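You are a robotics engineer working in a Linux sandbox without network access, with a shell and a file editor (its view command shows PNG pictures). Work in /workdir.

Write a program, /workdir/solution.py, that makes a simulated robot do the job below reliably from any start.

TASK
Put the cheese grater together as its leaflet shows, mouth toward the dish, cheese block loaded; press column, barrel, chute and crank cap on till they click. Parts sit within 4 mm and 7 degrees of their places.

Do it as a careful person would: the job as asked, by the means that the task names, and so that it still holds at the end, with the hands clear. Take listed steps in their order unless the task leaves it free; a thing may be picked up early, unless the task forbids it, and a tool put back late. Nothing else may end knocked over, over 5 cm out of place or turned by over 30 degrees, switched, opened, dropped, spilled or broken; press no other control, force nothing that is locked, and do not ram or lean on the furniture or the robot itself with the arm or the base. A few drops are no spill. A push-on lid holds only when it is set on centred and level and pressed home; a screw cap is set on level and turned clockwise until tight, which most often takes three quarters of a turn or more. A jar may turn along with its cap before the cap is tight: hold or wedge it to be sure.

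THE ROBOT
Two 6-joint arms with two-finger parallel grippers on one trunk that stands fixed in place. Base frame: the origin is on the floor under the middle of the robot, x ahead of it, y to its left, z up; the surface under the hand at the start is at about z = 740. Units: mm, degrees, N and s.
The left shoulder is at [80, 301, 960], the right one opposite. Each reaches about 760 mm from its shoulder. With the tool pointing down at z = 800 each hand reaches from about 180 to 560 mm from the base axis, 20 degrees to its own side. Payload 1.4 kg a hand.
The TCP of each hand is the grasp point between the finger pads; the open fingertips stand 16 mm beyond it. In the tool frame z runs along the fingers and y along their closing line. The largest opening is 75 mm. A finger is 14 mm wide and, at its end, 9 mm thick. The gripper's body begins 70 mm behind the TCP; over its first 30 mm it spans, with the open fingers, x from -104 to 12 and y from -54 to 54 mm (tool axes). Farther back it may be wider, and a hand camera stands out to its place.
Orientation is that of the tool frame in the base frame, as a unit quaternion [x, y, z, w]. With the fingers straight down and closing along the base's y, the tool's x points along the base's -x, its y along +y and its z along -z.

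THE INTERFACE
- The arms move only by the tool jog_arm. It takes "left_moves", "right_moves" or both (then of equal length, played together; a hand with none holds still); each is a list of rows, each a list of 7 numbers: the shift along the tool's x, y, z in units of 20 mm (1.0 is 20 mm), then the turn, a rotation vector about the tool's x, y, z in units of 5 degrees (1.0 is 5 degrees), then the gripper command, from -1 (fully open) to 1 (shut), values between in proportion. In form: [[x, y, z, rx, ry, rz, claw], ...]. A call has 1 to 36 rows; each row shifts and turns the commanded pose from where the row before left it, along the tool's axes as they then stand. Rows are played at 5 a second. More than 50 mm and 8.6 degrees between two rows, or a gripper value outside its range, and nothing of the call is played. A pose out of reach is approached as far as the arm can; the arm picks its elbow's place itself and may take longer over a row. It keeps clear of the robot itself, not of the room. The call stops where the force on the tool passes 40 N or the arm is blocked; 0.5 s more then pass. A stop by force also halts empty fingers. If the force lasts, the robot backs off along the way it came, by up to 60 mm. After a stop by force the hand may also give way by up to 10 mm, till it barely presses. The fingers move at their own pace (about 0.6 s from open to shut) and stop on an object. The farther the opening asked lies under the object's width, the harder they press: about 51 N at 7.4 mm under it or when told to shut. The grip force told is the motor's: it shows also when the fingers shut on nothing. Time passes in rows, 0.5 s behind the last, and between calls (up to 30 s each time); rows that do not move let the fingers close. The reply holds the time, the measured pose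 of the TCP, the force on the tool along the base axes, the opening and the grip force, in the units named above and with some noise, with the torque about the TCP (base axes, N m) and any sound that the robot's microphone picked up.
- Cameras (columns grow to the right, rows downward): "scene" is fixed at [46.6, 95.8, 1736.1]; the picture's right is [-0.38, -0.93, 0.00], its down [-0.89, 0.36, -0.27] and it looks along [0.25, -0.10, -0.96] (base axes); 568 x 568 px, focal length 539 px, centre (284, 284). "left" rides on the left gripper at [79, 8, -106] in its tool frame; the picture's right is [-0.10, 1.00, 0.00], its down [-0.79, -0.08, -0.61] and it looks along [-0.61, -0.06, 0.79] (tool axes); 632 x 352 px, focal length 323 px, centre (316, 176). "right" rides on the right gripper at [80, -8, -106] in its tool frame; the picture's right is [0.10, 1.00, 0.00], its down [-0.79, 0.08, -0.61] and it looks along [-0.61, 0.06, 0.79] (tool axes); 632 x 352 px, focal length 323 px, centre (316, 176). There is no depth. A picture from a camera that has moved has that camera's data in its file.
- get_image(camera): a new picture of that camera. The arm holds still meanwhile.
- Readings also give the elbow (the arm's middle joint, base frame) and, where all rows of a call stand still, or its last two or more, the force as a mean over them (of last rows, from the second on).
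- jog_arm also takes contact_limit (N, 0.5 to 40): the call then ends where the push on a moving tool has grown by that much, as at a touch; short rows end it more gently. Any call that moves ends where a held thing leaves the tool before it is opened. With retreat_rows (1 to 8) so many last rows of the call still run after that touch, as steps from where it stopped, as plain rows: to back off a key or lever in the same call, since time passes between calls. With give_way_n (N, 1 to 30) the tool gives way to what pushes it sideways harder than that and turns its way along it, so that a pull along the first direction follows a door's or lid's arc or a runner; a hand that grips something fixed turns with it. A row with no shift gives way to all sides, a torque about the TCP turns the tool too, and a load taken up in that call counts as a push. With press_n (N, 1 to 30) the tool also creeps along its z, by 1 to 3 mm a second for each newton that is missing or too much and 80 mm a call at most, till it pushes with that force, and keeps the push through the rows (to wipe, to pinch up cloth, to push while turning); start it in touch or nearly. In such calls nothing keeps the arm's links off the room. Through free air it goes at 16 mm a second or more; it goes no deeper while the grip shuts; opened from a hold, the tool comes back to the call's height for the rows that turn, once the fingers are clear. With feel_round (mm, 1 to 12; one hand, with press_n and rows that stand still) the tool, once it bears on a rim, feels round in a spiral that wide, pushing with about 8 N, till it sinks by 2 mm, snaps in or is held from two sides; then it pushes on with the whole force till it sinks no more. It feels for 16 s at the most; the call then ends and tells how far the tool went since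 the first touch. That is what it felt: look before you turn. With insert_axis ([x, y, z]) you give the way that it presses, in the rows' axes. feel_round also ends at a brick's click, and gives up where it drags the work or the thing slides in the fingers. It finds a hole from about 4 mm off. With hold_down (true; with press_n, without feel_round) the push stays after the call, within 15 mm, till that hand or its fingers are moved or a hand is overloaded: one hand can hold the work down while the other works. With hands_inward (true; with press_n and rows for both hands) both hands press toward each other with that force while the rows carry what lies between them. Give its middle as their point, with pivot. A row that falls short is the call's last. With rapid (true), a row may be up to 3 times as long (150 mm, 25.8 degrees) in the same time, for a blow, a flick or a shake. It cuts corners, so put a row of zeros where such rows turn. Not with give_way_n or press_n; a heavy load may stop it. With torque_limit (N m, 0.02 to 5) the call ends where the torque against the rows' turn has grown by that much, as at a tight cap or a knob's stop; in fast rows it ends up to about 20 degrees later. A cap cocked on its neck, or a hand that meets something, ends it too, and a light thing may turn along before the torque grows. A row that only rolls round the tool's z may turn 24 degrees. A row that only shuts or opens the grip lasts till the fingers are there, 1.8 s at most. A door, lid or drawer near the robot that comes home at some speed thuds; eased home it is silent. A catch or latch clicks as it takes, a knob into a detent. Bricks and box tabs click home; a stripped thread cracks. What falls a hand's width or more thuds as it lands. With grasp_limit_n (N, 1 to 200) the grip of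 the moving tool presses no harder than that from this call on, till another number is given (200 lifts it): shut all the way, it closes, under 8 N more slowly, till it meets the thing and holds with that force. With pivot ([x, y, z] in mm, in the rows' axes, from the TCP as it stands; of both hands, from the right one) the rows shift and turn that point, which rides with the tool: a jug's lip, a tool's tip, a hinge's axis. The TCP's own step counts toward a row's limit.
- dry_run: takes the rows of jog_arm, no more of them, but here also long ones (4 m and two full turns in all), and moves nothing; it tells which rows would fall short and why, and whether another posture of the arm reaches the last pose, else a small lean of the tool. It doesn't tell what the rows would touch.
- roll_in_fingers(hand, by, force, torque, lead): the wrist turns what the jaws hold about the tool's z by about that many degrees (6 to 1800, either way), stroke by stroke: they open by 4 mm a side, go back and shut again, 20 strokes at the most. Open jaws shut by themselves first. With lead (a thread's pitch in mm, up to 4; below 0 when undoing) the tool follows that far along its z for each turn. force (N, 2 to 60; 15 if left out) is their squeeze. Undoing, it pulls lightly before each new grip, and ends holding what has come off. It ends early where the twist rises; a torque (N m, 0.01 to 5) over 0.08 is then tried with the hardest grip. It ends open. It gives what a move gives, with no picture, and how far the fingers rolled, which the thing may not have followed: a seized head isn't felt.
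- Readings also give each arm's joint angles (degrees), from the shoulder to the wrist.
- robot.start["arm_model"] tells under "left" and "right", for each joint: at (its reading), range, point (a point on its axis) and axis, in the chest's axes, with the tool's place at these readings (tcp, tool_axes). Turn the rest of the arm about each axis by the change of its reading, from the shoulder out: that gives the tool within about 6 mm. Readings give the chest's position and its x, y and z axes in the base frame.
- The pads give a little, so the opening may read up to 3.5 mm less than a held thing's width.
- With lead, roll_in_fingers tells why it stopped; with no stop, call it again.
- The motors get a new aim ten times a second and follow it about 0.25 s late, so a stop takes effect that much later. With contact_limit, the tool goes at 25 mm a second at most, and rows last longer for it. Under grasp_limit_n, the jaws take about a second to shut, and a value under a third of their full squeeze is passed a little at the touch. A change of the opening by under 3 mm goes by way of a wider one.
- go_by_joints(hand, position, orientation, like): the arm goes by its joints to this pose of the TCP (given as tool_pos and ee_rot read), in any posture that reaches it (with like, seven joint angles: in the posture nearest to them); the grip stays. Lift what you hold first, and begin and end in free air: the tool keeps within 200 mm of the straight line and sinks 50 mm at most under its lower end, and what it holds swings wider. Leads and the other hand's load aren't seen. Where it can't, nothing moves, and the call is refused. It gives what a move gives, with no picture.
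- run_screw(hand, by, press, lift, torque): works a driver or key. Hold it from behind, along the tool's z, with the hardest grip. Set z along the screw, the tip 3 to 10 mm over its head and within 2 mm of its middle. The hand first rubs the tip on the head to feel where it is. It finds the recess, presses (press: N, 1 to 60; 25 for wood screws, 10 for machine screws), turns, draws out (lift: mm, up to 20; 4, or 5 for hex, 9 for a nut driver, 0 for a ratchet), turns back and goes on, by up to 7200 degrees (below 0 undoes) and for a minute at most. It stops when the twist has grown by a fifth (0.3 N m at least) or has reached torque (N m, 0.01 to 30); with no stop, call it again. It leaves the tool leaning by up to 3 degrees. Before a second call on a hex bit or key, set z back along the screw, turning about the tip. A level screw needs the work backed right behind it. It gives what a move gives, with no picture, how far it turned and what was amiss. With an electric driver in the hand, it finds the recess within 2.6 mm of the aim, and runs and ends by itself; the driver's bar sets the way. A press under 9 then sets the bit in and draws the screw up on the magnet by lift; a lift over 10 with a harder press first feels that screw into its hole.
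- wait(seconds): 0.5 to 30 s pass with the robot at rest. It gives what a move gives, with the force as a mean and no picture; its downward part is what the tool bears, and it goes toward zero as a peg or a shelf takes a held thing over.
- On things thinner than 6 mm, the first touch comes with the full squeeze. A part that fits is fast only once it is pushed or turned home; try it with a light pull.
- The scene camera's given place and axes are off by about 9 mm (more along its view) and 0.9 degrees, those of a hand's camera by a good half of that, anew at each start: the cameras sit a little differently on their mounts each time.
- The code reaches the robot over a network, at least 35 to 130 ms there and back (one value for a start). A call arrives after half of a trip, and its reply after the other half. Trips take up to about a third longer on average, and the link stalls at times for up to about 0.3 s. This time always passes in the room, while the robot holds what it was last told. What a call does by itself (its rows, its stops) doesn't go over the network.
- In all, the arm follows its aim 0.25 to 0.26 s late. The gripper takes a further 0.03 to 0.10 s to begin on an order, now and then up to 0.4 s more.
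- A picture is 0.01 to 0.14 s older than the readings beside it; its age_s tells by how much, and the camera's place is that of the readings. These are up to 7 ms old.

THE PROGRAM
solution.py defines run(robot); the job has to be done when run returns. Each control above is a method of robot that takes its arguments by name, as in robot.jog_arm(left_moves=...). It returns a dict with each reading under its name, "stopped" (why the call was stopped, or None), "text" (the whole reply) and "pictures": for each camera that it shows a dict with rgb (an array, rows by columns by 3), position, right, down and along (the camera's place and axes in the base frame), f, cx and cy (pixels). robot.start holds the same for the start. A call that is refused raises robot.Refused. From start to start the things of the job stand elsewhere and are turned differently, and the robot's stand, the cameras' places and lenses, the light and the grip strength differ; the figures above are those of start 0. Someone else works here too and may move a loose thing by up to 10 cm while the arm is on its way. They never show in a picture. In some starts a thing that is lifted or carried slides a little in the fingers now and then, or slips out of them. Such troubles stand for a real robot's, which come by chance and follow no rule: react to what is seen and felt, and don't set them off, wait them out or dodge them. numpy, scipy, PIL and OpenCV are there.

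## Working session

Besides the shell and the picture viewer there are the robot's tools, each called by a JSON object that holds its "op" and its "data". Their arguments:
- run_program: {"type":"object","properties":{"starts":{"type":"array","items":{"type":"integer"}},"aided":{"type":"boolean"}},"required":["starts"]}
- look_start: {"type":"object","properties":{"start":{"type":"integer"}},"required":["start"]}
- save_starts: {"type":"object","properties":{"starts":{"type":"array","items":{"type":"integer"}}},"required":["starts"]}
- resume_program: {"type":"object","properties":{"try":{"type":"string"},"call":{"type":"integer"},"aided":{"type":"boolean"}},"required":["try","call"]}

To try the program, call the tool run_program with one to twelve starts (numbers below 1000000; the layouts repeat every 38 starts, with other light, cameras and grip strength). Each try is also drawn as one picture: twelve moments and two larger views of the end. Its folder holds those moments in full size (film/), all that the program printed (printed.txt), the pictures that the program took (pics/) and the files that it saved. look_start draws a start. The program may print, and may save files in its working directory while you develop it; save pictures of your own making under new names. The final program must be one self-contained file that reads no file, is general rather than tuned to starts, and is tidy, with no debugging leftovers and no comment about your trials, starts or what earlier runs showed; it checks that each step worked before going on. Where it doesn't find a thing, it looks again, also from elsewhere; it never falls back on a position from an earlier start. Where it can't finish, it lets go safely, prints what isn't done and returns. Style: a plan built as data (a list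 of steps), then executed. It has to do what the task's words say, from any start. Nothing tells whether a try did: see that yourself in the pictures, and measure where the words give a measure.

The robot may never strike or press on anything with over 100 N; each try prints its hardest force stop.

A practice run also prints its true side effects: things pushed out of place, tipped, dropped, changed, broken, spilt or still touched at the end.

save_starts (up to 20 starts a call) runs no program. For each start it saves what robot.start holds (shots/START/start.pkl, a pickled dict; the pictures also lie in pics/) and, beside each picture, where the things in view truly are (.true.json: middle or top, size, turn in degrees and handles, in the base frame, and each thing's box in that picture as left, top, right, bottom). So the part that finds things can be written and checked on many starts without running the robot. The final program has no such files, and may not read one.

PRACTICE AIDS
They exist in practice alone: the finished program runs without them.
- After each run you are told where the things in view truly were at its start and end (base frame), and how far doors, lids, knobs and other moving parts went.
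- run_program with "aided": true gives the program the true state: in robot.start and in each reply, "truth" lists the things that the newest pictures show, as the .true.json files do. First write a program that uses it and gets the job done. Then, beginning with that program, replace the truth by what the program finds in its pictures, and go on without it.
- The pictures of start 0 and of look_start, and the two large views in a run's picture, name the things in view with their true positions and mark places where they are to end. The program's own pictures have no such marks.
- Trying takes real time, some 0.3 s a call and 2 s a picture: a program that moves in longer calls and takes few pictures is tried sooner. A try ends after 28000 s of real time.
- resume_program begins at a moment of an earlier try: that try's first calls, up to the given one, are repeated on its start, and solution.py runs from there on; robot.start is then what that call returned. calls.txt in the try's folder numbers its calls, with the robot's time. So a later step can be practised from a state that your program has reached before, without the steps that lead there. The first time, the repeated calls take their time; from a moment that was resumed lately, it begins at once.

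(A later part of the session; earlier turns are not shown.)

```bash
cd /workdir; cat src/l_skills.py src/h_grasps.py; grep -n 'STEP\|SETBACK\|Setback\|CHOOSE\|MOVE\|choose' /tmp/fkb/log.txt | cut -c1-220 | head -90
```

```text
# ---------------------------------------------------------------- handling the parts

class Handler(Planner):
    def read_square(self):
        """Looks at the drum's shaft from close by, and turns the drum's frame to the flats of its square if they are seen."""
        drum, scores = self.parts["drum"], np.zeros(len(ROLLS))
        there = drum.world()
        point, axis = apply(there, 82 * Z), there[:3, 2]
        across = unit(np.cross(axis, Z + 0.3 * X))
        sides = [axis + spoke for spoke in spokes(3)] if axis[2] > 0.7 else [axis + 1.3 * Z + k * across for k in (-0.8, 0.8, 0)]
        for hand in sorted(self.hands, key=lambda hand: norm(point - shoulder(hand.side))):
            if scores.max() < 0.3 and any(self.viewpoint(hand, point, distance, 0, sides[0]) is not None for distance in (170, 250)):
                self.park(self.other(hand))
                self.set_gap(hand, OPEN)
                for side in sides:
                    if "drum" in self.look_at(hand, point, 170, side=side):
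                        scores += self.scene.square_scores(self.view, hand.camera)
                        LOG("square", self, ROLLS[scores.argmax()], scores.max())  # dev
        if scores.any() and drum.known():
            drum.roll(ROLLS[scores.argmax()])
        turns = drum.world() @ spin(Z, (0, 90, 180, 270))
        drum.roll(90 * turns[:, 2, 0].argmin())
        LOG("rolled", self, drum)  # dev

    def seize(self, part, move):
        """Brings the fingers round a part, looking on the way, and shuts them."""
        hand, planned = move.hand, part.world()

        def track():
            end = part.world() @ move.grasp
            return Track(hand, end, end[:3, 2], np.zeros(3))

        self.park(self.other(hand))
        self.set_gap(hand, move.gap)
        self.go(hand, track().at(HOVER))
        for back, seek in ((24, [part.name] * (part.name != "drum" and part.bearer is None)), (0, [])):
            unseen = part.name not in self.look(hand, seek) and back > 0
            if unseen and (part.misses or not self.restlessness) or max(apart(planned, part.world())) > 12:
                part.sightings = 1
                raise Setback(f"the {part.name} is not seen where it was")
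            try:
                self.line_up(track(), back, 2.0 if back else 0.9, 16 if back else 8)
            except Setback:
                move.grasps.shun(move.grasp)
                raise
        self.set_gap(hand, 0, grasp_limit_n=SQUEEZE.get(part.name, 200))
        if not -5 < hand.gap - move.width < 3:
            move.grasps.shun(move.grasp)
            self.set_gap(hand, move.gap)
            part.sightings = 1
            raise Setback(f"the {part.name} was not caught")
        hand.held, hand.grip, hand.move, move.origin = part, hand.gap, move, planned
        in_pads = to_step(inv(hand.world()) @ part.world() @ move.grasp) * (1, 0, 1, 0, 1, 0)
        play, into = 0.3 if move.grasps.flats[move.index] else 1.8, adjoint(move.grasp)
        part.put(hand, from_step(in_pads) @ inv(move.grasp), into @ spread(1, 0.5, 1, play, 1.5, play) @ into.T)

    def pick(self, part, move, away):
        self.seize(part, move)
        move.hand.haven = pose(away) @ move.hand.world()
        self.creep(move.hand, move.hand.haven, 23)
        self.inspect(move.hand)

    def sees_held(self, hand):
        """Looks at what the hand holds, and lower down if it is not where it was."""
        part, was, down = hand.held, hand.held.local, -hand.world()[2, :3]
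        for drop, slide in ((0, 1.2), (0, 5), (12, 5), (24, 5), (36, 5), (48, 5)):
            if hand.notice_loss():
                raise Setback(f"the {part.name} slipped from the fingers")
            part.local, into = pose(drop * down) @ was, adjoint(inv(was))
            self.belief.forget(part.slot, into @ spread(slide, 0.2, slide, 0.15 * slide, 2 * slide, 0.15 * slide) @ into.T, 1.0)
            if part.name in self.look(hand):
                return True
        part.local = was
        return False

    def inspect(self, hand):
        if not self.sees_held(hand):
            raise Setback(f"the {hand.held.name} is not seen in the fingers")
        if abs(hand.gap - hand.grip) > 2.5 or norm(apply(hand.held.local, hand.move.grasp[:3, 3])) > 10:
            raise Setback(f"the {hand.held.name} has slid in the fingers")

    def release(self, hand):
        self.set_gap(hand, hand.move.gap)
        hand.held, hand.haven = None, hand.world() @ shift(z=-HOVER)

    def withdraw(self, hand):
        if apart(hand.world(), hand.haven)[0] > 4:
            self.creep(hand, hand.haven, 19)

    def set_down(self, hand, there):
        """Lowers the held part to a pose on the table. If it is not seen, or has turned too far in the fingers for that,
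        the hand comes down as planned and feels for the table."""
        part = hand.held

        def way_down():
            seen, end = self.sees_held(hand), there @ inv(part.local)
            joints = hand.joints_at(np.array([end, end @ shift(z=-HOVER)]))
            balls = arm_balls(hand.frames_at(joints[0]), finger_balls(hand.gap))
            exact = seen and leeway(joints).min() > 0 and self.space([part]).clearance(balls) > -6
            end = end if exact else there @ hand.move.grasp
            return Track(hand, end, -Z, apply(inv(end) @ there, part.shape.middle)), 3 if exact else 55

        down, short = way_down()
        self.go(hand, down.at(short + 40))
        down, short = way_down()
        attempt(self.line_up, down, short, 1.5, 14)
        attempt(self.slide, down, -4, 2, 2)
        self.relax(hand)
        self.release(hand)
        part.lay(there, 3, 3)
        self.withdraw(hand)
        if part.name not in self.look(hand, [part.name] * (part.name != "drum")):
            part.sightings = 0

    def put_away(self, hand):
        """Sets what the hand holds down on a free spot."""
        part, move = hand.held, hand.move
        self.park(self.other(hand))
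        for places in self.stops(part):
            scores = move.grasps.rate(hand, self.space([part]), places, LIFT)[:, move.index]
            if scores.max() > 0:
                return self.set_down(hand, places[scores.argmax()])
        self.set_down(hand, move.origin)

    def set_aside(self, part, stand, shunned=None):
        """Moves a loose part to a spot from which it can be taken with the grater on this stand; tells whether anything moved."""
        goals, reach = np.zeros((0, 4, 4)), np.zeros(0)
        for places in self.stops(part, shunned):
            places = places[places[:, 2, 2] > 0.99]
            goals, reach = np.vstack([goals, places]), np.r_[reach, self.reach_later(part, places, stand)]
            if np.sum(reach > 34) > 2 * len(places):
                break
        return self.shift_part(part, goals, np.minimum(36 - reach, 99), -10)

    def shift_part(self, part, goals, costs, least):
        """Carries a loose part to the best of these poses on the table, or to a stop on the way, if that scores enough."""
        wish = part, LIFT, goals, LIFT, costs[:, None]
        if not len(goals):
            return False
        move = self.choose(*wish)
        if move.score < 8 and self.make_room(wish, move.score):
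            return True
        if move.score > least:
            self.pick(part, move, LIFT)
            self.set_down(move.hand, goals[move.goal] if move.stop is None else move.stop)
        return move.score > least

    def make_room(self, wish, score):
        """Sets aside a loose part without which a carry would be much easier; tells whether there was one."""
        part, _, goals, *_ = wish
        others = [other for other in self.loose() if other is not part and other not in self.waiting]
        others = sorted(others, key=lambda other: min(apart(other.world(), there)[0] for there in (part.world(), goals[0])))[:4]
        if not others or self.choose(*wish, without=others).score <= score + 6:
            return False
        for count in range(1, len(others) + 1):
            move = self.choose(*wish, without=others[:count])
            if move.score > score + 6:
                hands = carried(move.tools, np.vstack([PALM_BALLS, (0, 0, -20, 45), (-70, 0, -55, 40)])).reshape(-1, 4)
                self.waiting.append(part)
                try:
                    return self.set_aside(others[count - 1], self.parts["foot"].world(), hands)
                finally:
                    self.waiting.pop()
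        return False

    def rake(self, part):
        """Sets the shut fingertips on a part that is hard to get at, and drags it toward the open."""
        hand, tool, drag = self.choose_drag(part)
        planned = part.world()[:3, 3]
        self.park(self.other(hand))
        self.set_gap(hand, 0)
        self.go(hand, pose(LIFT) @ tool)
        self.look(hand)
        track = Track(hand, pose(part.world()[:3, 3] - planned) @ tool, -Z, 16 * Z)
        part.local = pose(drag) @ part.local
        part.lose(toppled=True)
        attempt(self.line_up, track, 6, 1.2, 14)
        self.slide(track, -9, 5, 1.5)
        for _ in range(10):
            if norm(track.aside()) < 8:
                track.end = pose(drag / 10) @ track.end
                self.nudge({hand: track.turns(max(track.short() - 0.3, -9))})
                LOG("slide", self, track)  # dev
        self.relax(hand)
        hand.haven = pose(LIFT) @ hand.world()
        self.withdraw(hand)
        self.set_gap(hand, OPEN)

    def toppled(self):
        return [part for part in self.loose() if part.name != "drum" and lean_of(part.world()) > 60]

    def all_upright(self):
        return not self.toppled()

    def stand_up(self):
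        """Turns a toppled part as far toward upright as a hand can, and lets it settle on a free spot."""
        part = self.toppled()[0]
        spots = np.array([*islice(self.spots(part, part.shape.radius + 10), 3)]).reshape(-1, 1, 4, 4)
        for leans in np.array([(0, 13, 26), (39, 50, 62), (88, 102, 117)])[:3 if lean_of(part.world()) > 120 else 2]:
            turns = YAWS[:, None, None] @ pose(rotation=turning(spokes(4)[:, None] * leans[:, None]))
            goals = (spots @ part.shape.resting(turns.reshape(-1, 4, 4))).reshape(-1, 4, 4)
            if self.shift_part(part, goals, 0.2 * (lean_of(goals) - leans[0]), 10 - self.restlessness):
                return
        self.rake(part)

    def grater_has_room(self):
        return self.parts["dish"].bearer is not None or not self.hemmed_in()

    def give_grater_room(self):
        if not any(self.set_aside(part, self.parts["foot"].world()) for part in self.hemmed_in()):
            raise Setback("a part is in the grater's way and cannot be moved")

    def foot_stands_well(self):
        foot = self.parts["foot"]
        return self.parts["column"].bearer is foot or self.ease(foot.world()) > 24

    def move_foot(self):
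        """Drags the foot by its peg as far as the grip holds, or first clears a part out of its way."""
        foot = self.parts["foot"]
        move, way, blockers = self.choose_stand()
        LOG("stand", self, way[0], way[-1], blockers)  # dev
        swept = carried(way, grid(np.linspace(-70, 70, 7), (-35, 0, 35), [8], [15])).reshape(-1, 4)
        if blockers:
            if not self.set_aside(blockers[0], way[-1], swept):
                raise Setback(f"the {blockers[0].name} is in the foot's way and cannot be moved")
            return
        hand = move.hand
        self.seize(foot, move)
        start, count = foot.world(), int(np.add(*apart(way[0], way[-1])) / 8) + 1
        for there in dragging(start, standing(*way[-1, :2, 3], yaw_of(way[-1])), [*np.arange(1, count) / count, 1, 1]):
            self.nudge({hand: hand.turns_for(shift(z=1) @ there @ inv(foot.local), 0 * Z) + hand.lag - hand.idle_lag()})
            if abs(hand.gap - hand.grip) > 2:
                break
        self.let_go_of_foot(hand)
        self.withdraw(hand)
        self.look(hand, ["foot"])

    def let_go_of_foot(self, hand):
        foot = hand.held
        self.relax(hand)
        foot.lay(standing(*foot.world()[:2, 3], yaw_of(foot.world())), 4, 4)
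        foot.sightings = 0
        self.release(hand)

    def recover(self):
        """Gets both hands empty and into free air."""
        self.relax(*self.hands)
        for hand in self.hands:
            if hand.held is self.parts["foot"]:
                self.let_go_of_foot(hand)
            hand.notice_loss()
            self.withdraw(hand)
        for hand in self.hands:
            if hand.held:
                self.put_away(hand)

    def hands_clear(self):
        return all(not hand.held and np.abs(hand.q - REST).max() <= 5 for hand in self.hands)

    def stand_clear(self):
        for hand in self.hands:
            self.park(hand)
# ---------------------------------------------------------------- grasps

HOVER = 55.0
STEEP = (0, 15, 23, 30, 37, 44, 50)


@dataclass
class Grip:
    """Fingers round `point`, closing along `across`, with the point `depth` beyond the TCP; `flat` if on flat faces.

    The hand may be tilted from the part's upright about the closing line, either way, by each of `tilts`."""
    point: tuple
    across: np.ndarray
    width: float
    depth: float = 0.0
    cost: float = 0.0
    flat: bool = True
    tilts: tuple = (*range(0, 181, 15), 22, 37, 52)


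GRIPS = {
    "foot": [Grip((45, 0, 25), axis, 22, 12, tilts=(0, 15, 30)) for axis in (X, Y)],
    "dish": [*(Grip(tuple(31.4 * out + 24 * Z), 0.957 * out - 0.29 * Z, 4, 10, flat=False) for out in spokes(12)),
             Grip((0, 0, 8), Y, 60, 10, 8, False)],
    "column": [Grip((0, 0, z), axis, 34, 0, cost) for axis in (X, Y) for z, cost in ((38, 0), (22, 2))],
    "barrel": [Grip((4, 0, 52), Y, 59, flat=False), Grip((4, 0, 80), Y, 33.8, 11, 6), Grip((0, 0, 48), X, 64, 26, 8)],
    "drum": [Grip((0, 0, z), axis, width, depth, 0, False, (10, 30, 42, 54, 60, 90, 105, 120, 135, 150))
             for axis in (X, Y) for z, width, depth in ((52, 50, 0), (5, 54.4, 8))]
            + [Grip((0, 0, 52), out, 50, 0, 3, False, (10, 30, 50, 90, 120)) for out in spokes(16)[[1, 2, 3, 5, 6, 7]]]
            + [Grip((0, 0, 5), out, 54.4, 8, 9, False, (75, 110, 145)) for out in spokes(16)[[1, 2, 3, 5, 6, 7]]],
    "flange": [Grip((0, 0, -9), Y, 47, 9)],
    "top": [Grip((0, 0, 3.5), out, 0, 16, tilts=(0, 20, 40, 55)) for out in spokes(12)[:6]],
    "crank": [Grip((-25.2, 0, 7.5), Y, 22, 12), Grip((-25.2, 0, 10.6), Y, 22, 12, 1, tilts=(30,)), Grip((6, 0, 3), Y, 16.2, 11, 6),
              Grip((26.2, 0, 27), X, 20, 10, 8, False), *(Grip((26.2, 0, 27), out, 20, 10, 8, False, STEEP) for out in spokes(16)[1:8])],
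    "cap": [*(Grip((0, 0, z), out, 20.2, 12, cost, False, tilts) for out in spokes(20)[:10] for z, cost, tilts in ((8.5, 0, STEEP), (10.6, 2, (30,)))),
            Grip((0, 0, 6.5), Y, 20.2, 12, 4, False), Grip((0, 0, 7.35), Z, 14.7, 10, 6)],
    "chute": [Grip((0, 0, z), axis, width, depth, depth) for z, depth in ((28, 0), (10, 8)) for axis, width in ((Y, 40.8), (X, 47))],
    "cheese": [Grip((0, 0, z), axis, width, 10) for z in (6, 30) for axis, width in ((Y, 23.8), (X, 29.8))],
    "pusher": [Grip((0, 0, 54), Y, 37.6, 4), Grip((0, 0, 54), X, 43.6, 4), Grip((0, 0, 28), Y, 26.2, 8), Grip((0, 0, 28), X, 31.6, 8)],
}


class Grasps:
    """Every way of holding one part: the tool's poses in the part's frame, and which can take it `standing` on the table."""

    def __init__(self, name, shape):
        rows = []
        for grip in GRIPS[name]:
            for across in (grip.across, -grip.across):
                down = unit(across * across[2] - Z) if abs(across[2]) < 1 else X
                frame = pose(grip.point, np.c_[np.cross(across, down), across, down])
                for tilt in np.unique(np.outer((1, -1), grip.tilts) % 360):
                    rows.append((frame @ spin(Y, tilt) @ shift(z=-grip.depth), grip.width, grip.cost, grip.flat))
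        poses, widths, costs, flats = map(np.array, zip(*rows))
        gaps = np.minimum(widths + {"dish": 20, "top": 0}.get(name, 14), OPEN)
        opened, shut = (np.array([finger_balls(gap) for gap in openings]) for openings in (gaps, widths))
        fits = (shape.distance(apply(poses, PALM_BALLS[:, :3])) > PALM_BALLS[:, 3]).all(1)
        if name == "dish":
            x, y, z = np.moveaxis(apply(poses, opened[..., :3]), -1, 0)
            astride = (np.hypot(np.hypot(x, y) - 34.5, z - 33) > opened[..., 3] + 5).all(1) & (poses[:, 2, 2] < -0.7)
            fits &= np.where(widths < 10, astride, poses[:, 2, 2] > 0.55)
        else:
            fits &= (shape.distance(apply(poses, shut[..., :3])) > shut[..., 3] - 1).all(1)
        self.poses, self.widths, self.gaps, self.costs, self.flats = (values[fits] for values in (poses, widths, gaps, costs, flats))
        self.fingers = np.hstack([opened, shut])[fits]
        self.balls = np.hstack([self.fingers, np.broadcast_to(PALM_BALLS, (len(self.fingers), *PALM_BALLS.shape))]).swapaxes(1, 2)
        self.standing = self.heights(self.poses[None])[0] > 0.5

    def heights(self, tools):
        """How high the lowest point of the hand is, for sets of one pose for each grasp."""
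        return (tools[..., 2, :3].swapaxes(0, 1) @ self.balls[:, :3] - self.balls[:, 3:]).min(-1).T + tools[..., 2, 3]

    def shun(self, grasp):
        """Makes a grasp, and those much like it, a poorer choice."""
        distances, angles = apart(self.poses, grasp)
        self.costs = self.costs + 6 * ((distances < 6) & (angles < 10))

    def rate(self, hand, space, places, away):
        """How well the hand can hold the part at each of its places with each grasp, and come and go along `away`."""
        if len(places) > 20:
            return np.vstack([self.rate(hand, space, places[k:k + 20], away) for k in range(0, len(places), 20)])
        tools = places[:, None] @ self.poses
        scores = np.full(tools.shape[:2], -np.inf)
        at, grasp = np.nonzero(self.heights(tools) > TABLE)
        if len(at):
            tools = tools[at, grasp]
            joints = hand.joints_at(np.stack([tools, pose(away) @ tools, tools @ shift(z=-HOVER)]))
            ease = leeway(joints).min(0)
            at, grasp, tools, joints, ease = at[ease > 4], grasp[ease > 4], tools[ease > 4], joints[:, ease > 4], ease[ease > 4]
        if len(at):
            fingers = self.fingers[grasp]
            tips = space.clearance(np.concatenate([apply(tools, fingers[..., :3]), fingers[..., 3:]], -1), 6)
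            midway = carried(np.stack([pose(away / 2) @ tools, tools @ shift(z=-HOVER / 2)]), PALM_BALLS)
            body = np.vstack([space.clearance(arm_balls(hand.frames_at(joints), np.zeros((0, 4)))), space.clearance(midway)]).min(0)
            score = np.minimum(ease, 18) + tips + 0.7 * np.minimum(body, 18) - self.costs[grasp]
            score += 3 * np.minimum(body - 4, 0) + 8 * np.minimum(tips - 1, 0) + 0.08 * np.minimum(joints[0, :, 2] - 70, 0)
            scores[at, grasp] = np.where((tips > 0) & (body > -5), score, -np.inf)
        return scores
2:[0 0s] STEP stand the foot where both hands can work
32:[19 0s] STEP find the parts
35:[21 0s] STEP put the dish in its place
36:[21 0s] CHOOSE dish [531. 144. 740.] yaw 53 tilt 0  take 37 end 37 direct 37 stops 1 score 37
100:[54 0s] STEP put the column in its place
101:[54 0s] CHOOSE column [260. 282. 740.] yaw 129 tilt 0  take 30 end 37 direct 30 stops 1 score 30
168:[88 0s] STEP put the barrel in its place
169:[88 0s] CHOOSE barrel [477. 306. 740.] yaw 64 tilt 0  take 37 end 36 direct 35 stops 1 score 35
232:[120 0s] STEP put the drum in its place
241:[124 0s] CHOOSE drum [331. 224. 740.] yaw -178 tilt 0  take 37 end 37 direct -inf stops 463 score 23
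289:[150 0s] CHOOSE drum [455.2 177.  740. ] yaw 61 tilt 0  take 37 end 37 direct -inf stops 78 score 27
337:[176 0s] CHOOSE drum [463.6 129.8 767.6] yaw -104 tilt 92  take 37 end 37 direct 37 stops 1 score 37
449:[233 0s] STEP put the crank in its place
458:[237 0s] CHOOSE crank [ 520. -171.  740.] yaw -119 tilt 0  take 33 end 32 direct -inf stops 199 score 19
459:[237 0s] CHOOSE crank [ 520. -171.  740.] yaw -119 tilt 0  take 33 end 32 direct -inf stops 199 score 19
499:[259 0s] CHOOSE crank [435.8 -99.  740. ] yaw 120 tilt 0  take 33 end 32 direct 27 stops 1 score 28
593:[307 0s] STEP put the cap in its place
594:[307 0s] CHOOSE cap [231. -64. 740.] yaw 99 tilt 0  take 10 end 33 direct 10 stops 1 score 12
595:[307 0s] CHOOSE cap [231. -64. 740.] yaw 99 tilt 0  take 28 end 33 direct 28 stops 1 score 28
596:[307 0s] CHOOSE cap [231. -64. 740.] yaw 99 tilt 0  take 10 end 33 direct 10 stops 1 score 12
597:[307 0s] CHOOSE cap [231. -64. 740.] yaw 99 tilt 0  take 28 end 33 direct 28 stops 1 score 28
598:[307 0s] CHOOSE chute [ 329. -119.  740.] yaw -44 tilt 0  take 29 end 37 direct 29 stops 1 score 30
641:[331 0s] CHOOSE cap [231. -64. 740.] yaw 99 tilt 0  take 10 end 33 direct 10 stops 1 score 12
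642:[331 0s] CHOOSE cap [231. -64. 740.] yaw 99 tilt 0  take 28 end 33 direct 28 stops 1 score 28
643:[331 0s] CHOOSE cap [231. -64. 740.] yaw 99 tilt 0  take 28 end 33 direct 28 stops 1 score 28
644:[331 0s] CHOOSE cheese [ 262. -153.  740.] yaw 6 tilt 0  take 37 end 37 direct 37 stops 1 score 37
688:[355 0s] CHOOSE cap [231. -64. 740.] yaw 99 tilt 0  take 28 end 33 direct 28 stops 1 score 28
771:[398 0s] STEP put the chute in its place
772:[398 0s] CHOOSE chute [501.1 105.  740. ] yaw 0 tilt 0  take 37 end 36 direct 36 stops 1 score 36
831:[429 0s] STEP put the cheese in its place
832:[429 0s] CHOOSE cheese [411. 165. 740.] yaw 0 tilt 0  take 37 end 35 direct 35 stops 1 score 35
907:[467 0s] STEP put the pusher in its place
908:[467 0s] CHOOSE pusher [514. -32. 740.] yaw -104 tilt 0  take 37 end 37 direct 37 stops 1 score 37
993:[511 0s] STEP take the hands away
996:[0 0s] STEP stand the foot where both hands can work
1033:[27 0s] STEP find the parts
1036:[29 0s] STEP put the dish in its place
1037:[29 0s] CHOOSE dish [357. -55. 740.] yaw -119 tilt 0  take 37 end 37 direct 37 stops 1 score 37
1103:[63 0s] STEP put the column in its place
1104:[63 0s] CHOOSE column [271. 209. 740.] yaw -143 tilt 0  take -inf end 37 direct -inf stops 1 score -inf
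1105:[63 0s] CHOOSE column [271. 209. 740.] yaw -143 tilt 0  take 37 end 37 direct 36 stops 1 score 36
1106:[63 0s] CHOOSE column [271. 209. 740.] yaw -143 tilt 0  take 37 end 37 direct 36 stops 1 score 36
1107:[63 0s] CHOOSE barrel [357. 214. 740.] yaw -142 tilt 0  take 37 end 37 direct 37 stops 1 score 37
1149:[86 0s] CHOOSE column [271. 209. 740.] yaw -143 tilt 0  take 37 end 37 direct 36 stops 1 score 36
1218:[121 0s] STEP put the barrel in its place
1219:[121 0s] CHOOSE barrel [420.5  33.  740. ] yaw 40 tilt 0  take 37 end 37 direct 37 stops 1 score 37
1284:[154 0s] STEP put the drum in its place
1293:[158 0s] CHOOSE drum [270. 331. 740.] yaw -102 tilt 0  take 37 end 35 direct -inf stops 694 score 20
1294:[158 0s] CHOOSE drum [270. 331. 740.] yaw -102 tilt 0  take 37 end 35 direct -inf stops 309 score 23
1345:[186 0s] CHOOSE drum [406.6 153.8 767.6] yaw -104 tilt 92  take 37 end 35 direct 35 stops 1 score 35
1454:[242 0s] STEP put the crank in its place
1463:[246 0s] CHOOSE crank [410. 318. 740.] yaw 16 tilt 0  take 35 end 35 direct 32 stops 1 score 32
1554:[292 0s] STEP put the cap in its place
1555:[292 0s] CHOOSE cap [517.  33. 740.] yaw 61 tilt 0  take 34 end 32 direct 29 stops 1 score 29
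1637:[334 0s] STEP put the chute in its place
1638:[334 0s] CHOOSE chute [475. -83. 740.] yaw -137 tilt 0  take 37 end 36 direct 35 stops 1 score 35
1703:[368 0s] STEP put the cheese in its place
1704:[368 0s] CHOOSE cheese [456. 121. 740.] yaw -9 tilt 0  take 37 end 36 direct 36 stops 1 score 36
1771:[403 0s] STEP put the pusher in its place
1772:[403 0s] CHOOSE pusher [ 327. -147.  740.] yaw 155 tilt 0  take 37 end 37 direct 36 stops 1 score 36
1853:[444 0s] STEP take the hands away
1856:[0 0s] STEP stand the foot where both hands can work
1858:[0 0s] CHOOSE pusher [371. -12. 740.] yaw -167 tilt 0  take 37 end 37 direct 37 stops 1 score 37
1903:[25 0s] STEP stand the foot where both hands can work
1938:[50 0s] STEP find the parts
1940:[51 0s] STEP put the dish in its place
1941:[51 0s] CHOOSE dish [566. 192. 740.] yaw -145 tilt 0  take 37 end 37 direct 37 stops 1 score 37
2002:[82 0s] STEP put the column in its place
2003:[82 0s] CHOOSE column [508. 335. 740.] yaw 175 tilt 0  take 37 end 37 direct 36 stops 1 score 36
2072:[117 0s] STEP put the barrel in its place
2073:[117 0s] CHOOSE barrel [374. 345. 740.] yaw -48 tilt 0  take 37 end 36 direct 35 stops 1 score 35
2138:[150 0s] STEP put the drum in its place
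2147:[154 0s] CHOOSE drum [628.   6. 740.] yaw -98 tilt 0  take 33 end 35 direct -inf stops 925 score 16
2148:[154 0s] CHOOSE drum [628.   6. 740.] yaw -98 tilt 0  take 33 end 35 direct -inf stops 463 score 22
2198:[181 0s] CHOOSE drum [415.2 265.  740. ] yaw 1 tilt 0  take 37 end 35 direct -inf stops 848 score 21
2199:[181 0s] CHOOSE drum [415.2 265.  740. ] yaw 1 tilt 0  take 37 end 35 direct -inf stops 540 score 22
2247:[207 0s] CHOOSE drum [543.6 133.8 767.6] yaw -104 tilt 92  take 37 end 35 direct 2 stops 463 score 22
2299:[235 0s] CHOOSE drum [354.5 198.2 767.6] yaw -164 tilt 92  take 37 end 35 direct 19 stops 386 score 23
2345:[260 0s] CHOOSE drum [354.5 198.2 767.6] yaw -164 tilt 92  take 37 end 35 direct 19 stops 386 score 23
2395:[287 0s] CHOOSE drum [354.5 198.2 767.6] yaw -164 tilt 92  take 37 end 35 direct 19 stops 386 score 23
2433:[308 0s] SETBACK fetch < fit < attempt :: solution.Setback: the drum could not be taken the right way
2434:[308 0s] STEP put the drum in its place
2443:[312 0s] CHOOSE drum [354.5 198.2 767.6] yaw -164 tilt 92  take 37 end 35 direct 19 stops 386 score 23
2494:[340 0s] CHOOSE drum [354.5 198.2 767.6] yaw -164 tilt 92  take 37 end 35 direct 19 stops 386 score 23
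2542:[366 0s] CHOOSE drum [354.5 198.2 767.6] yaw -164 tilt 92  take 37 end 35 direct 19 stops 386 score 23
2590:[392 0s] CHOOSE drum [354.5 198.2 767.6] yaw -164 tilt 92  take 37 end 35 direct 19 stops 386 score 23
2640:[419 0s] CHOOSE drum [354.5 198.2 767.6] yaw -164 tilt 92  take 37 end 35 direct 19 stops 386 score 23
2688:[445 0s] CHOOSE drum [354.5 198.2 767.6] yaw -164 tilt 92  take 37 end 35 direct 19 stops 386 score 23
2689:[445 0s] CHOOSE drum [354.5 198.2 767.6] yaw -164 tilt 92  take 37 end 35 direct 19 stops 78 score 27
2731:[468 0s] SETBACK fetch < fit < attempt :: solution.Setback: the drum could not be taken the right way
```

```bash
cd /workdir; sed -n 2290,2400p /tmp/fkb/log.txt | grep -v 'step l\|step r\|slide' | cut -c1-200; cat dev/fake.py; grep -n 'choose' -A22 dev/devlog.py | head -60
```

```text
[232 0s]  jog l 3 sum [0. 0. 0. 0. 0. 0.] at [396.7 233.4 816.6] F [-0.8  0.   0.4] gap 75.0  
[233 0s]  jog l 19 sum [ -4.7  70.4 -12.6  17.3   3.3  96.6] at [431.6 263.4 809.6] F [-0.8  0.   0.4] gap 75.0  
[233 0s] square 1.0 1.0
[234 0s]  jog l 13 sum [ -3.5 -22.7  -0.2 -22.1  11.1 -49. ] at [426.2 249.9 811.2] F [-0.8  0.   0.4] gap 75.0  
[234 0s] square 1.0 2.0
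[235 0s]  jog l 17 sum [17.6 28.2 -5.6 26.2 -6.3 79.4] at [439.7 259.3 804.8] F [-0.8  0.   0.4] gap 75.0  
[235 0s] square 1.0 3.0
[235 0s] ROLLED [354.5 198.2 767.6] yaw -164 tilt 92 x [ -2.3  -0.6 -57.2] 
[235 0s] CHOOSE drum [354.5 198.2 767.6] yaw -164 tilt 92  take 37 end 35 direct 19 stops 386 score 23
[236 0s]  jog l 3 sum [0. 0. 0. 0. 0. 0.] at [439.7 259.3 804.8] F [-0.8  0.   0.4] gap 64.0  
[237 0s]  jog l 25 sum [  46.3  -75.5  -13.8  -35.3   -1.  -127.1] at [379.5 223.1 818.3] F [-0.8  0.   0.4] gap 64.0  
[238 0s]  jog l 3 sum [-2.4 -0.8 17.2 -0.  -0.7 -0.8] at [385.2 225.2 804. ] F [-0.8  0.   0.4] gap 64.0  
[239 0s]  jog l 3 sum [-2.3 -1.6 15.9  0.1 -0.8 -0.6] at [390.4 227.9 788.9] F [-0.8  0.   0.4] gap 64.0  
[240 0s]  jog l 2 sum [ 0.1  0.3  8.1 -0.  -0.  -0.3] at [391.6 229.4 781. ] F [-0.8  0.   0.4] gap 64.0  
[241 0s]  jog l 2 sum [ 0.4  0.5  8.2  0.1 -0.1  1.3] at [392.9 230.2 772.9] F [-0.8  0.   0.4] gap 64.0  
[242 0s]  jog l 2 sum [-0.4  0.   7.8  0.  -0.1  0.1] at [394.6 231.8 765.4] F [-0.8  0.   0.4] gap 64.0  
[243 0s]  jog l 3 sum [0. 0. 0. 0. 0. 0.] at [394.5 231.9 765.3] F [-0.8  0.   0.4] gap 50.0 {'grasp_limit_n': 200} 
[244 0s]  jog l 4 sum [ -4.6   2.  -24.7  -0.4   0.4   0.1] at [395.6 231.7 787.6] F [-0.8  0.   0.4] gap 50.0  
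[245 0s]  jog l 3 sum [ -5.    1.4 -22.4  -0.1  -0.    0. ] at [395.  231.9 810.5] F [-0.8  0.   0.4] gap 50.0  
[246 0s]  jog l 2 sum [ 0.9  0.1  2.1  1.   0.1 -0.2] at [390.7 234.8 809.1] F [-0.8  0.   0.4] gap 50.0  
[247 0s]  jog l 3 sum [ 3.6 -1.  14.9  0.2  0.2 -0. ] at [392.5 234.4 795.9] F [-0.8  0.   0.4] gap 50.0  
[248 0s]  jog l 3 sum [ 3.3 -1.9 13.6  0.6  0.1 -0.1] at [393.5 233.  781.9] F [-0.8  0.   0.4] gap 50.0  
[249 0s]  jog l 3 sum [ 3.9 -2.  13.4  0.4  0.1  0.1] at [394.5 231.9 767.9] F [-0.8  0.   0.4] gap 50.0  
[250 0s]  jog l 2 sum [ 0.5  0.1  2.4  0.  -0.  -0. ] at [394.5 231.8 765.4] F [-0.8  0.   0.4] gap 50.0  
[251 0s]  jog l 2 sum [ 0.7  0.3  2.2 -0.1  0.1  0. ] at [394.1 231.9 763.2] F [-0.8  0.   0.4] gap 50.0  
[252 0s]  jog l 2 sum [ 0.  -0.5  2.2  0.1 -0.1 -0. ] at [394.7 231.8 761. ] F [-0.8  0.   0.4] gap 50.0  
[253 0s]  jog l 3 sum [0. 0. 0. 0. 0. 0.] at [394.6 231.8 760.9] F [-0.8  0.   0.4] gap 64.0  
[254 0s]  jog l 4 sum [  1.1   0.8 -20.7  -0.5   0.5  -0.9] at [392.1 229.3 778.1] F [-0.8  0.   0.4] gap 64.0  
[255 0s]  jog l 3 sum [  0.2  -0.3 -19.4   0.    0.1  -0.2] at [389.1 226.2 797.1] F [-0.8  0.   0.4] gap 64.0  
[256 0s]  jog l 3 sum [  0.3   0.3 -18.4  -0.    0.1  -0.1] at [385.6 223.7 815. ] F [-0.8  0.   0.4] gap 64.0  
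[257 0s]  jog l 3 sum [0. 0. 0. 0. 0. 0.] at [385.6 223.7 815. ] F [-0.8  0.   0.4] gap 75.0  
[258 0s]  jog l 21 sum [-47.6 121.2 -24.7  30.5  23.2  92.1] at [431.4 261.8 809.6] F [-0.8  0.   0.4] gap 75.0  
[258 0s] square 1.0 1.0
[259 0s]  jog l 14 sum [ -3.8 -26.    1.6 -24.1   7.2 -47.6] at [427.  246.8 811.8] F [-0.8  0.   0.4] gap 75.0  
[259 0s] square 1.0 2.0
[260 0s]  jog l 17 sum [ 10.7  25.5   0.   23.7 -10.3  80.1] at [438.5 262.3 803.9] F [-0.8  0.   0.4] gap 75.0  
[260 0s] square 1.0 3.0
[260 0s] ROLLED [354.5 198.2 767.6] yaw -164 tilt 92 x [ -2.3  -0.6 -57.2] 
[260 0s] CHOOSE drum [354.5 198.2 767.6] yaw -164 tilt 92  take 37 end 35 direct 19 stops 386 score 23
[261 0s]  jog l 3 sum [0. 0. 0. 0. 0. 0.] at [438.5 262.3 803.9] F [-0.8  0.   0.4] gap 64.0  
[262 0s]  jog l 27 sum [  10.3  -37.6   -5.3  -41.   -14.1 -123.2] at [386.3 221.7 820.5] F [-0.8  0.   0.4] gap 64.0  
[263 0s]  jog l 3 sum [-3.9 -2.9 11.5  0.6 -1.  -0.7] at [386.7 223.7 809.9] F [-0.8  0.   0.4] gap 64.0  
[264 0s]  jog l 2 sum [-0.8  0.3 10.9 -0.2 -0.5 -0.3] at [389.  226.  799.4] F [-0.8  0.   0.4] gap 64.0  
[265 0s]  jog l 3 sum [ 0.3  0.8 11.2 -0.3 -0.1 -0.4] at [390.2 228.1 788.4] F [-0.8  0.   0.4] gap 64.0  
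[266 0s]  jog l 2 sum [ 0.2  0.1  7.9 -0.  -0.  -0.2] at [391.5 229.5 780.7] F [-0.8  0.   0.4] gap 64.0  
[267 0s]  jog l 2 sum [ 0.5  0.6  8.2  0.  -0.   1.2] at [392.7 230.2 772.6] F [-0.8  0.   0.4] gap 64.0  
[268 0s]  jog l 2 sum [-0.8 -0.2  7.5  0.  -0.1  0.1] at [394.3 231.8 765.3] F [-0.8  0.   0.4] gap 64.0  
[269 0s]  jog l 3 sum [0. 0. 0. 0. 0. 0.] at [394.3 231.8 765.3] F [-0.8  0.   0.4] gap 50.0 {'grasp_limit_n': 200} 
[270 0s]  jog l 4 sum [ -4.    2.6 -24.4  -0.5   0.4   0.1] at [394.9 231.7 787.3] F [-0.8  0.   0.4] gap 50.0  
[271 0s]  jog l 3 sum [ -5.1   0.9 -22.7  -0.    0.    0. ] at [394.8 231.7 810.6] F [-0.8  0.   0.4] gap 50.0  
[272 0s]  jog l 2 sum [ 0.8  0.1  2.2  1.   0.1 -0.2] at [390.6 234.7 809. ] F [-0.8  0.   0.4] gap 50.0  
[273 0s]  jog l 3 sum [ 3.6 -1.  14.9  0.2  0.2 -0. ] at [392.3 234.1 795.9] F [-0.8  0.   0.4] gap 50.0  
[274 0s]  jog l 3 sum [ 4.  -2.3 13.4  0.5  0.1  0.1] at [393.1 232.9 781.9] F [-0.8  0.   0.4] gap 50.0  
[275 0s]  jog l 3 sum [ 2.9 -1.6 13.4  0.5 -0.1 -0. ] at [394.4 231.8 768.1] F [-0.8  0.   0.4] gap 50.0  
[276 0s]  jog l 2 sum [ 0.6  0.3  2.2 -0.   0.   0. ] at [394.1 231.8 765.9] F [-0.8  0.   0.4] gap 50.0  
[277 0s]  jog l 2 sum [ 0.  -0.5  2.   0.1 -0.1 -0. ] at [394.8 231.6 763.9] F [-0.8  0.   0.4] gap 50.0  
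[278 0s]  jog l 2 sum [1.  0.1 2.  0.  0.2 0. ] at [394.4 231.2 761.7] F [-0.8  0.   0.4] gap 50.0  
[279 0s]  jog l 2 sum [-1.2  0.7  1.  -0.  -0.  -0.1] at [394.4 231.7 760.9] F [-0.8  0.   0.4] gap 50.0  
[280 0s]  jog l 3 sum [0. 0. 0. 0. 0. 0.] at [394.2 231.8 760.7] F [-0.8  0.   0.4] gap 64.0  
[281 0s]  jog l 4 sum [  1.8   0.5 -20.8  -0.4   0.5  -0.7] at [391.9 229.4 778. ] F [-0.8  0.   0.4] gap 64.0  
[282 0s]  jog l 3 sum [  0.9   0.3 -19.2  -0.    0.1  -0.3] at [388.  226.4 796.6] F [-0.8  0.   0.4] gap 64.0  
[283 0s]  jog l 3 sum [ -0.1  -0.1 -18.4   0.    0.1  -0. ] at [385.1 223.7 814.6] F [-0.8  0.   0.4] gap 64.0  
[284 0s]  jog l 3 sum [0. 0. 0. 0. 0. 0.] at [385.3 223.7 814.9] F [-0.8  0.   0.4] gap 75.0  
[285 0s]  jog l 21 sum [-13.9  49.1  -1.1  45.2  14.7  89.7] at [431.1 262.  809. ] F [-0.8  0.   0.4] gap 75.0  
[285 0s] square 1.0 1.0
[286 0s]  jog l 14 sum [-32.1 -44.    9.2 -20.2   9.1 -49.3] at [425.6 245.7 811.2] F [-0.8  0.   0.4] gap 75.0  
[286 0s] square 1.0 2.0
[287 0s]  jog l 17 sum [ 4.4 27.5 -0.1 23.7 -7.9 79.9] at [439.8 263.6 804.4] F [-0.8  0.   0.4] gap 75.0  
[287 0s] square 1.0 3.0
[287 0s] ROLLED [354.5 198.2 767.6] yaw -164 tilt 92 x [ -2.3  -0.6 -57.2] 
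[287 0s] CHOOSE drum [354.5 198.2 767.6] yaw -164 tilt 92  take 37 end 35 direct 19 stops 386 score 23
[288 0s]  jog l 3 sum [0. 0. 0. 0. 0. 0.] at [439.9 263.6 804.4] F [-0.8  0.   0.4] gap 64.0  
[289 0s]  jog l 26 sum [  15.9  -81.9    1.7  -32.1   -7.8 -126.2] at [379.5 223.1 818.3] F [-0.8  0.   0.4] gap 64.0  
[290 0s]  jog l 3 sum [-2.4 -0.8 17.2 -0.  -0.7 -0.8] at [385.1 225.2 804. ] F [-0.8  0.   0.4] gap 64.0  
[291 0s]  jog l 3 sum [-2.5 -1.5 15.9  0.2 -0.8 -0.7] at [390.5 228.1 788.9] F [-0.8  0.   0.4] gap 64.0  
# smoke test: kinematic fake robot, truth-seeded belief
import sys,os,pickle,json,time; sys.path.insert(0,'/workdir'); D='/tmp/fk'+os.environ.get('FK',''); os.makedirs(D,exist_ok=True); os.chdir(D)
from solution import *
import solution
solution.CHECKPOINT=lambda c,t:solution.P('STEP',t)
def true_pose(t): return standing(t['centre'][0],t['centre'][1],t['yaw'])
def layout(s):
    d=[t for c in ('scene','left','right') for t in json.load(open(f'/workdir/shots/{s}/pics/000_{c}.true.json'))['things']]
    T={solution._NAMES.get(t['name'],t['name']):true_pose(t) for t in d}; T['hopper']=T['mill hopper']@shift(-35); room=Room()
    room.wall=T['hopper'][1,3]+708; room.leaflet=T['hopper'][0,3]+35+230; room.mill=T['hopper'][1,3]-80
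    return {n:T[n] for n in LOOKS},room
class Fake:
    Refused=RuntimeError
    def __init__(s,k):
        s.start=pickle.load(open(f'/workdir/shots/{k}/start.pkl','rb')); s.r={k:v for k,v in s.start.items()}; s.r['text']=''; s.r['stopped']=None; s.width={}; s.cmd={}; s.want=0
    def jog_arm(s,**kw):
        for h in SIDES:
            if h+'_moves' in kw:
                T=pose(s.r[h+'_tool_pos'],Rotation.from_quat(s.r[h+'_ee_rot']).as_matrix()); assert 0<len(kw[h+'_moves'])<=36
                q=joints_for(SIDES[h],T); C=s.cmd.get(h,T); H=np.array([.1,.2,.12,.7,.5,.6])
                for row in kw[h+'_moves']:
                    st=np.array(row[:6])*Driver.ROW; assert norm(st[:3])<=50 and norm(st[3:])<=8.6,st
                    C=C@from_step(st); c=joints_for(SIDES[h],C); q=np.clip(q,c-H,c+H)
                s.cmd[h]=C; T=linkage(SIDES[h],q)[-1]; s.r[h+'_joint angles']=list(np.insert(q,2,0).round(1))
                if row[6]<1: s.width[h]=0
                s.r[h+'_tool_pos']=list(T[:3,3].round(1)); s.r[h+'_ee_rot']=list(Rotation.from_matrix(T[:3,:3]).as_quat().round(3)); s.r[h+'_finger_gap']=max((1-row[6])*37.5,s.want*(row[6]==1))
        return s.r
    def get_image(s,camera): return s.r
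def seeded(k):
    f=Fitter(Counting(Fake(k))); T,f.room=layout(k)
    for n,p in f.parts.items(): p.lay(T[n],1,1); p.sightings=5
    pl=[T[n][:2,3] for n in T if n!='hopper']; f.span=np.min(pl,0),np.max(pl,0)
    def look(hand,seek=()):
        for p in f.parts.values(): p.sightings+=1
        return {n:None for n in f.parts}
    f.look=look; slide=f.slide; leave=f.leave
    def l2(j,short):
        leave(j,0)
    f.leave=l2
    def d2(j,t): f.clicks+=1; return t
    f.drive=f.pinch=d2
    seize=f.seize
    def p2(part,move): f.robot.r.want=move.width; seize(part,move)
    f.seize=p2; f.view=None; f.scene.square_scores=lambda *a:1.0*(np.abs(ROLLS-1)<.5)
    return f
if __name__=='__main__':
    for k in map(int,sys.argv[1:]):
        f=seeded(k); t=time.time(); solution._S['calls']=0; solution.P('=====',k); execute(f); print(k,'calls',solution._S['calls'],'secs',round(time.time()-t),flush=True)
57:    elif kind=='choose':
58-        p,taking,ending,stops,scores=a
59-        P('CHOOSE',p.name,_fmt(p.world()),_tr(p.name),f'take {taking.max():.0f} end {ending.max():.0f} direct {np.minimum(taking,ending.max(0)).max():.0f} stops {len(stops)} score {scores.max():.0f}')
60-    elif kind=='press':
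61-        j,n=a; P('PRESS',n,j.part.name,f'left {j.track().left():.1f}',to_step(inv(j.base.world()@j.at)@j.part.world()),'F',j.hand.force,'clicks',c.clicks,c.pops)
62-    elif kind=='slide':
63-        t,=a; P('  slide',t.hand.name[0],f'short {t.short():.1f} left {t.left():.1f} push {t.push:.1f} res {-t.hand.force@t.way:.1f} side',t.miss()-t.way*t.short(),'F',t.hand.force,'lag',t.hand.lag)
64-    elif kind=='feel':
65-        t,w,d=a; P('  feel',f'short {t.short():.1f} left {t.left():.1f} res {-t.hand.force@t.way:.1f} drag {d:.1f} want',w,'at',w-t.aside(),'F',t.hand.force,f'{apart(t.end,t.hand.world())[1]:.1f}')
66-    elif kind=='step':
67-        h,t,p=a; P('  step',h.name[0],'miss',apply(t,p)-apply(h.world(),p),f'{apart(t,h.world())[1]:.1f}','lag',h.lag)
68-    elif kind=='seated':
69-        p,at=a; P('SEATED',p.name,p in c.seated,p in c.snapped,to_step(inv(at)@p.local) if p.bearer else 'OFF',_tr(p.name),'|',_tr(p.bearer.name) if p.bearer else '')
70-    elif kind=='stand': P('STAND',_fmt(a[0]),'->',_fmt(a[1]),[p.name for p in a[2]],_tr('foot'))
71-    elif kind=='SETBACK': P('SETBACK',' < '.join(re.findall(r', in (\w+)',a[0])[::-1]),'::',a[0].strip().splitlines()[-1][-150:])
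72-    elif kind=='rolled': P('ROLLED',_fmt(a[0].world()),'x',a[0].world()[:3,0]*57.3,_tr('drum'))
73-    else: P(kind,*a)
74-class _Pk(pickle.Pickler):
75-    def persistent_id(s,o):
76-        if isinstance(o,type) and globals().get(o.__name__) is o and o.__module__==Shape.__module__: return ('class',o.__name__)
77-        if isinstance(o,(Counting,View,Grasps,Move)): return ('none',)
78-        if isinstance(o,Shape): return ('none',)
79-    def reducer_override(s,o):
```

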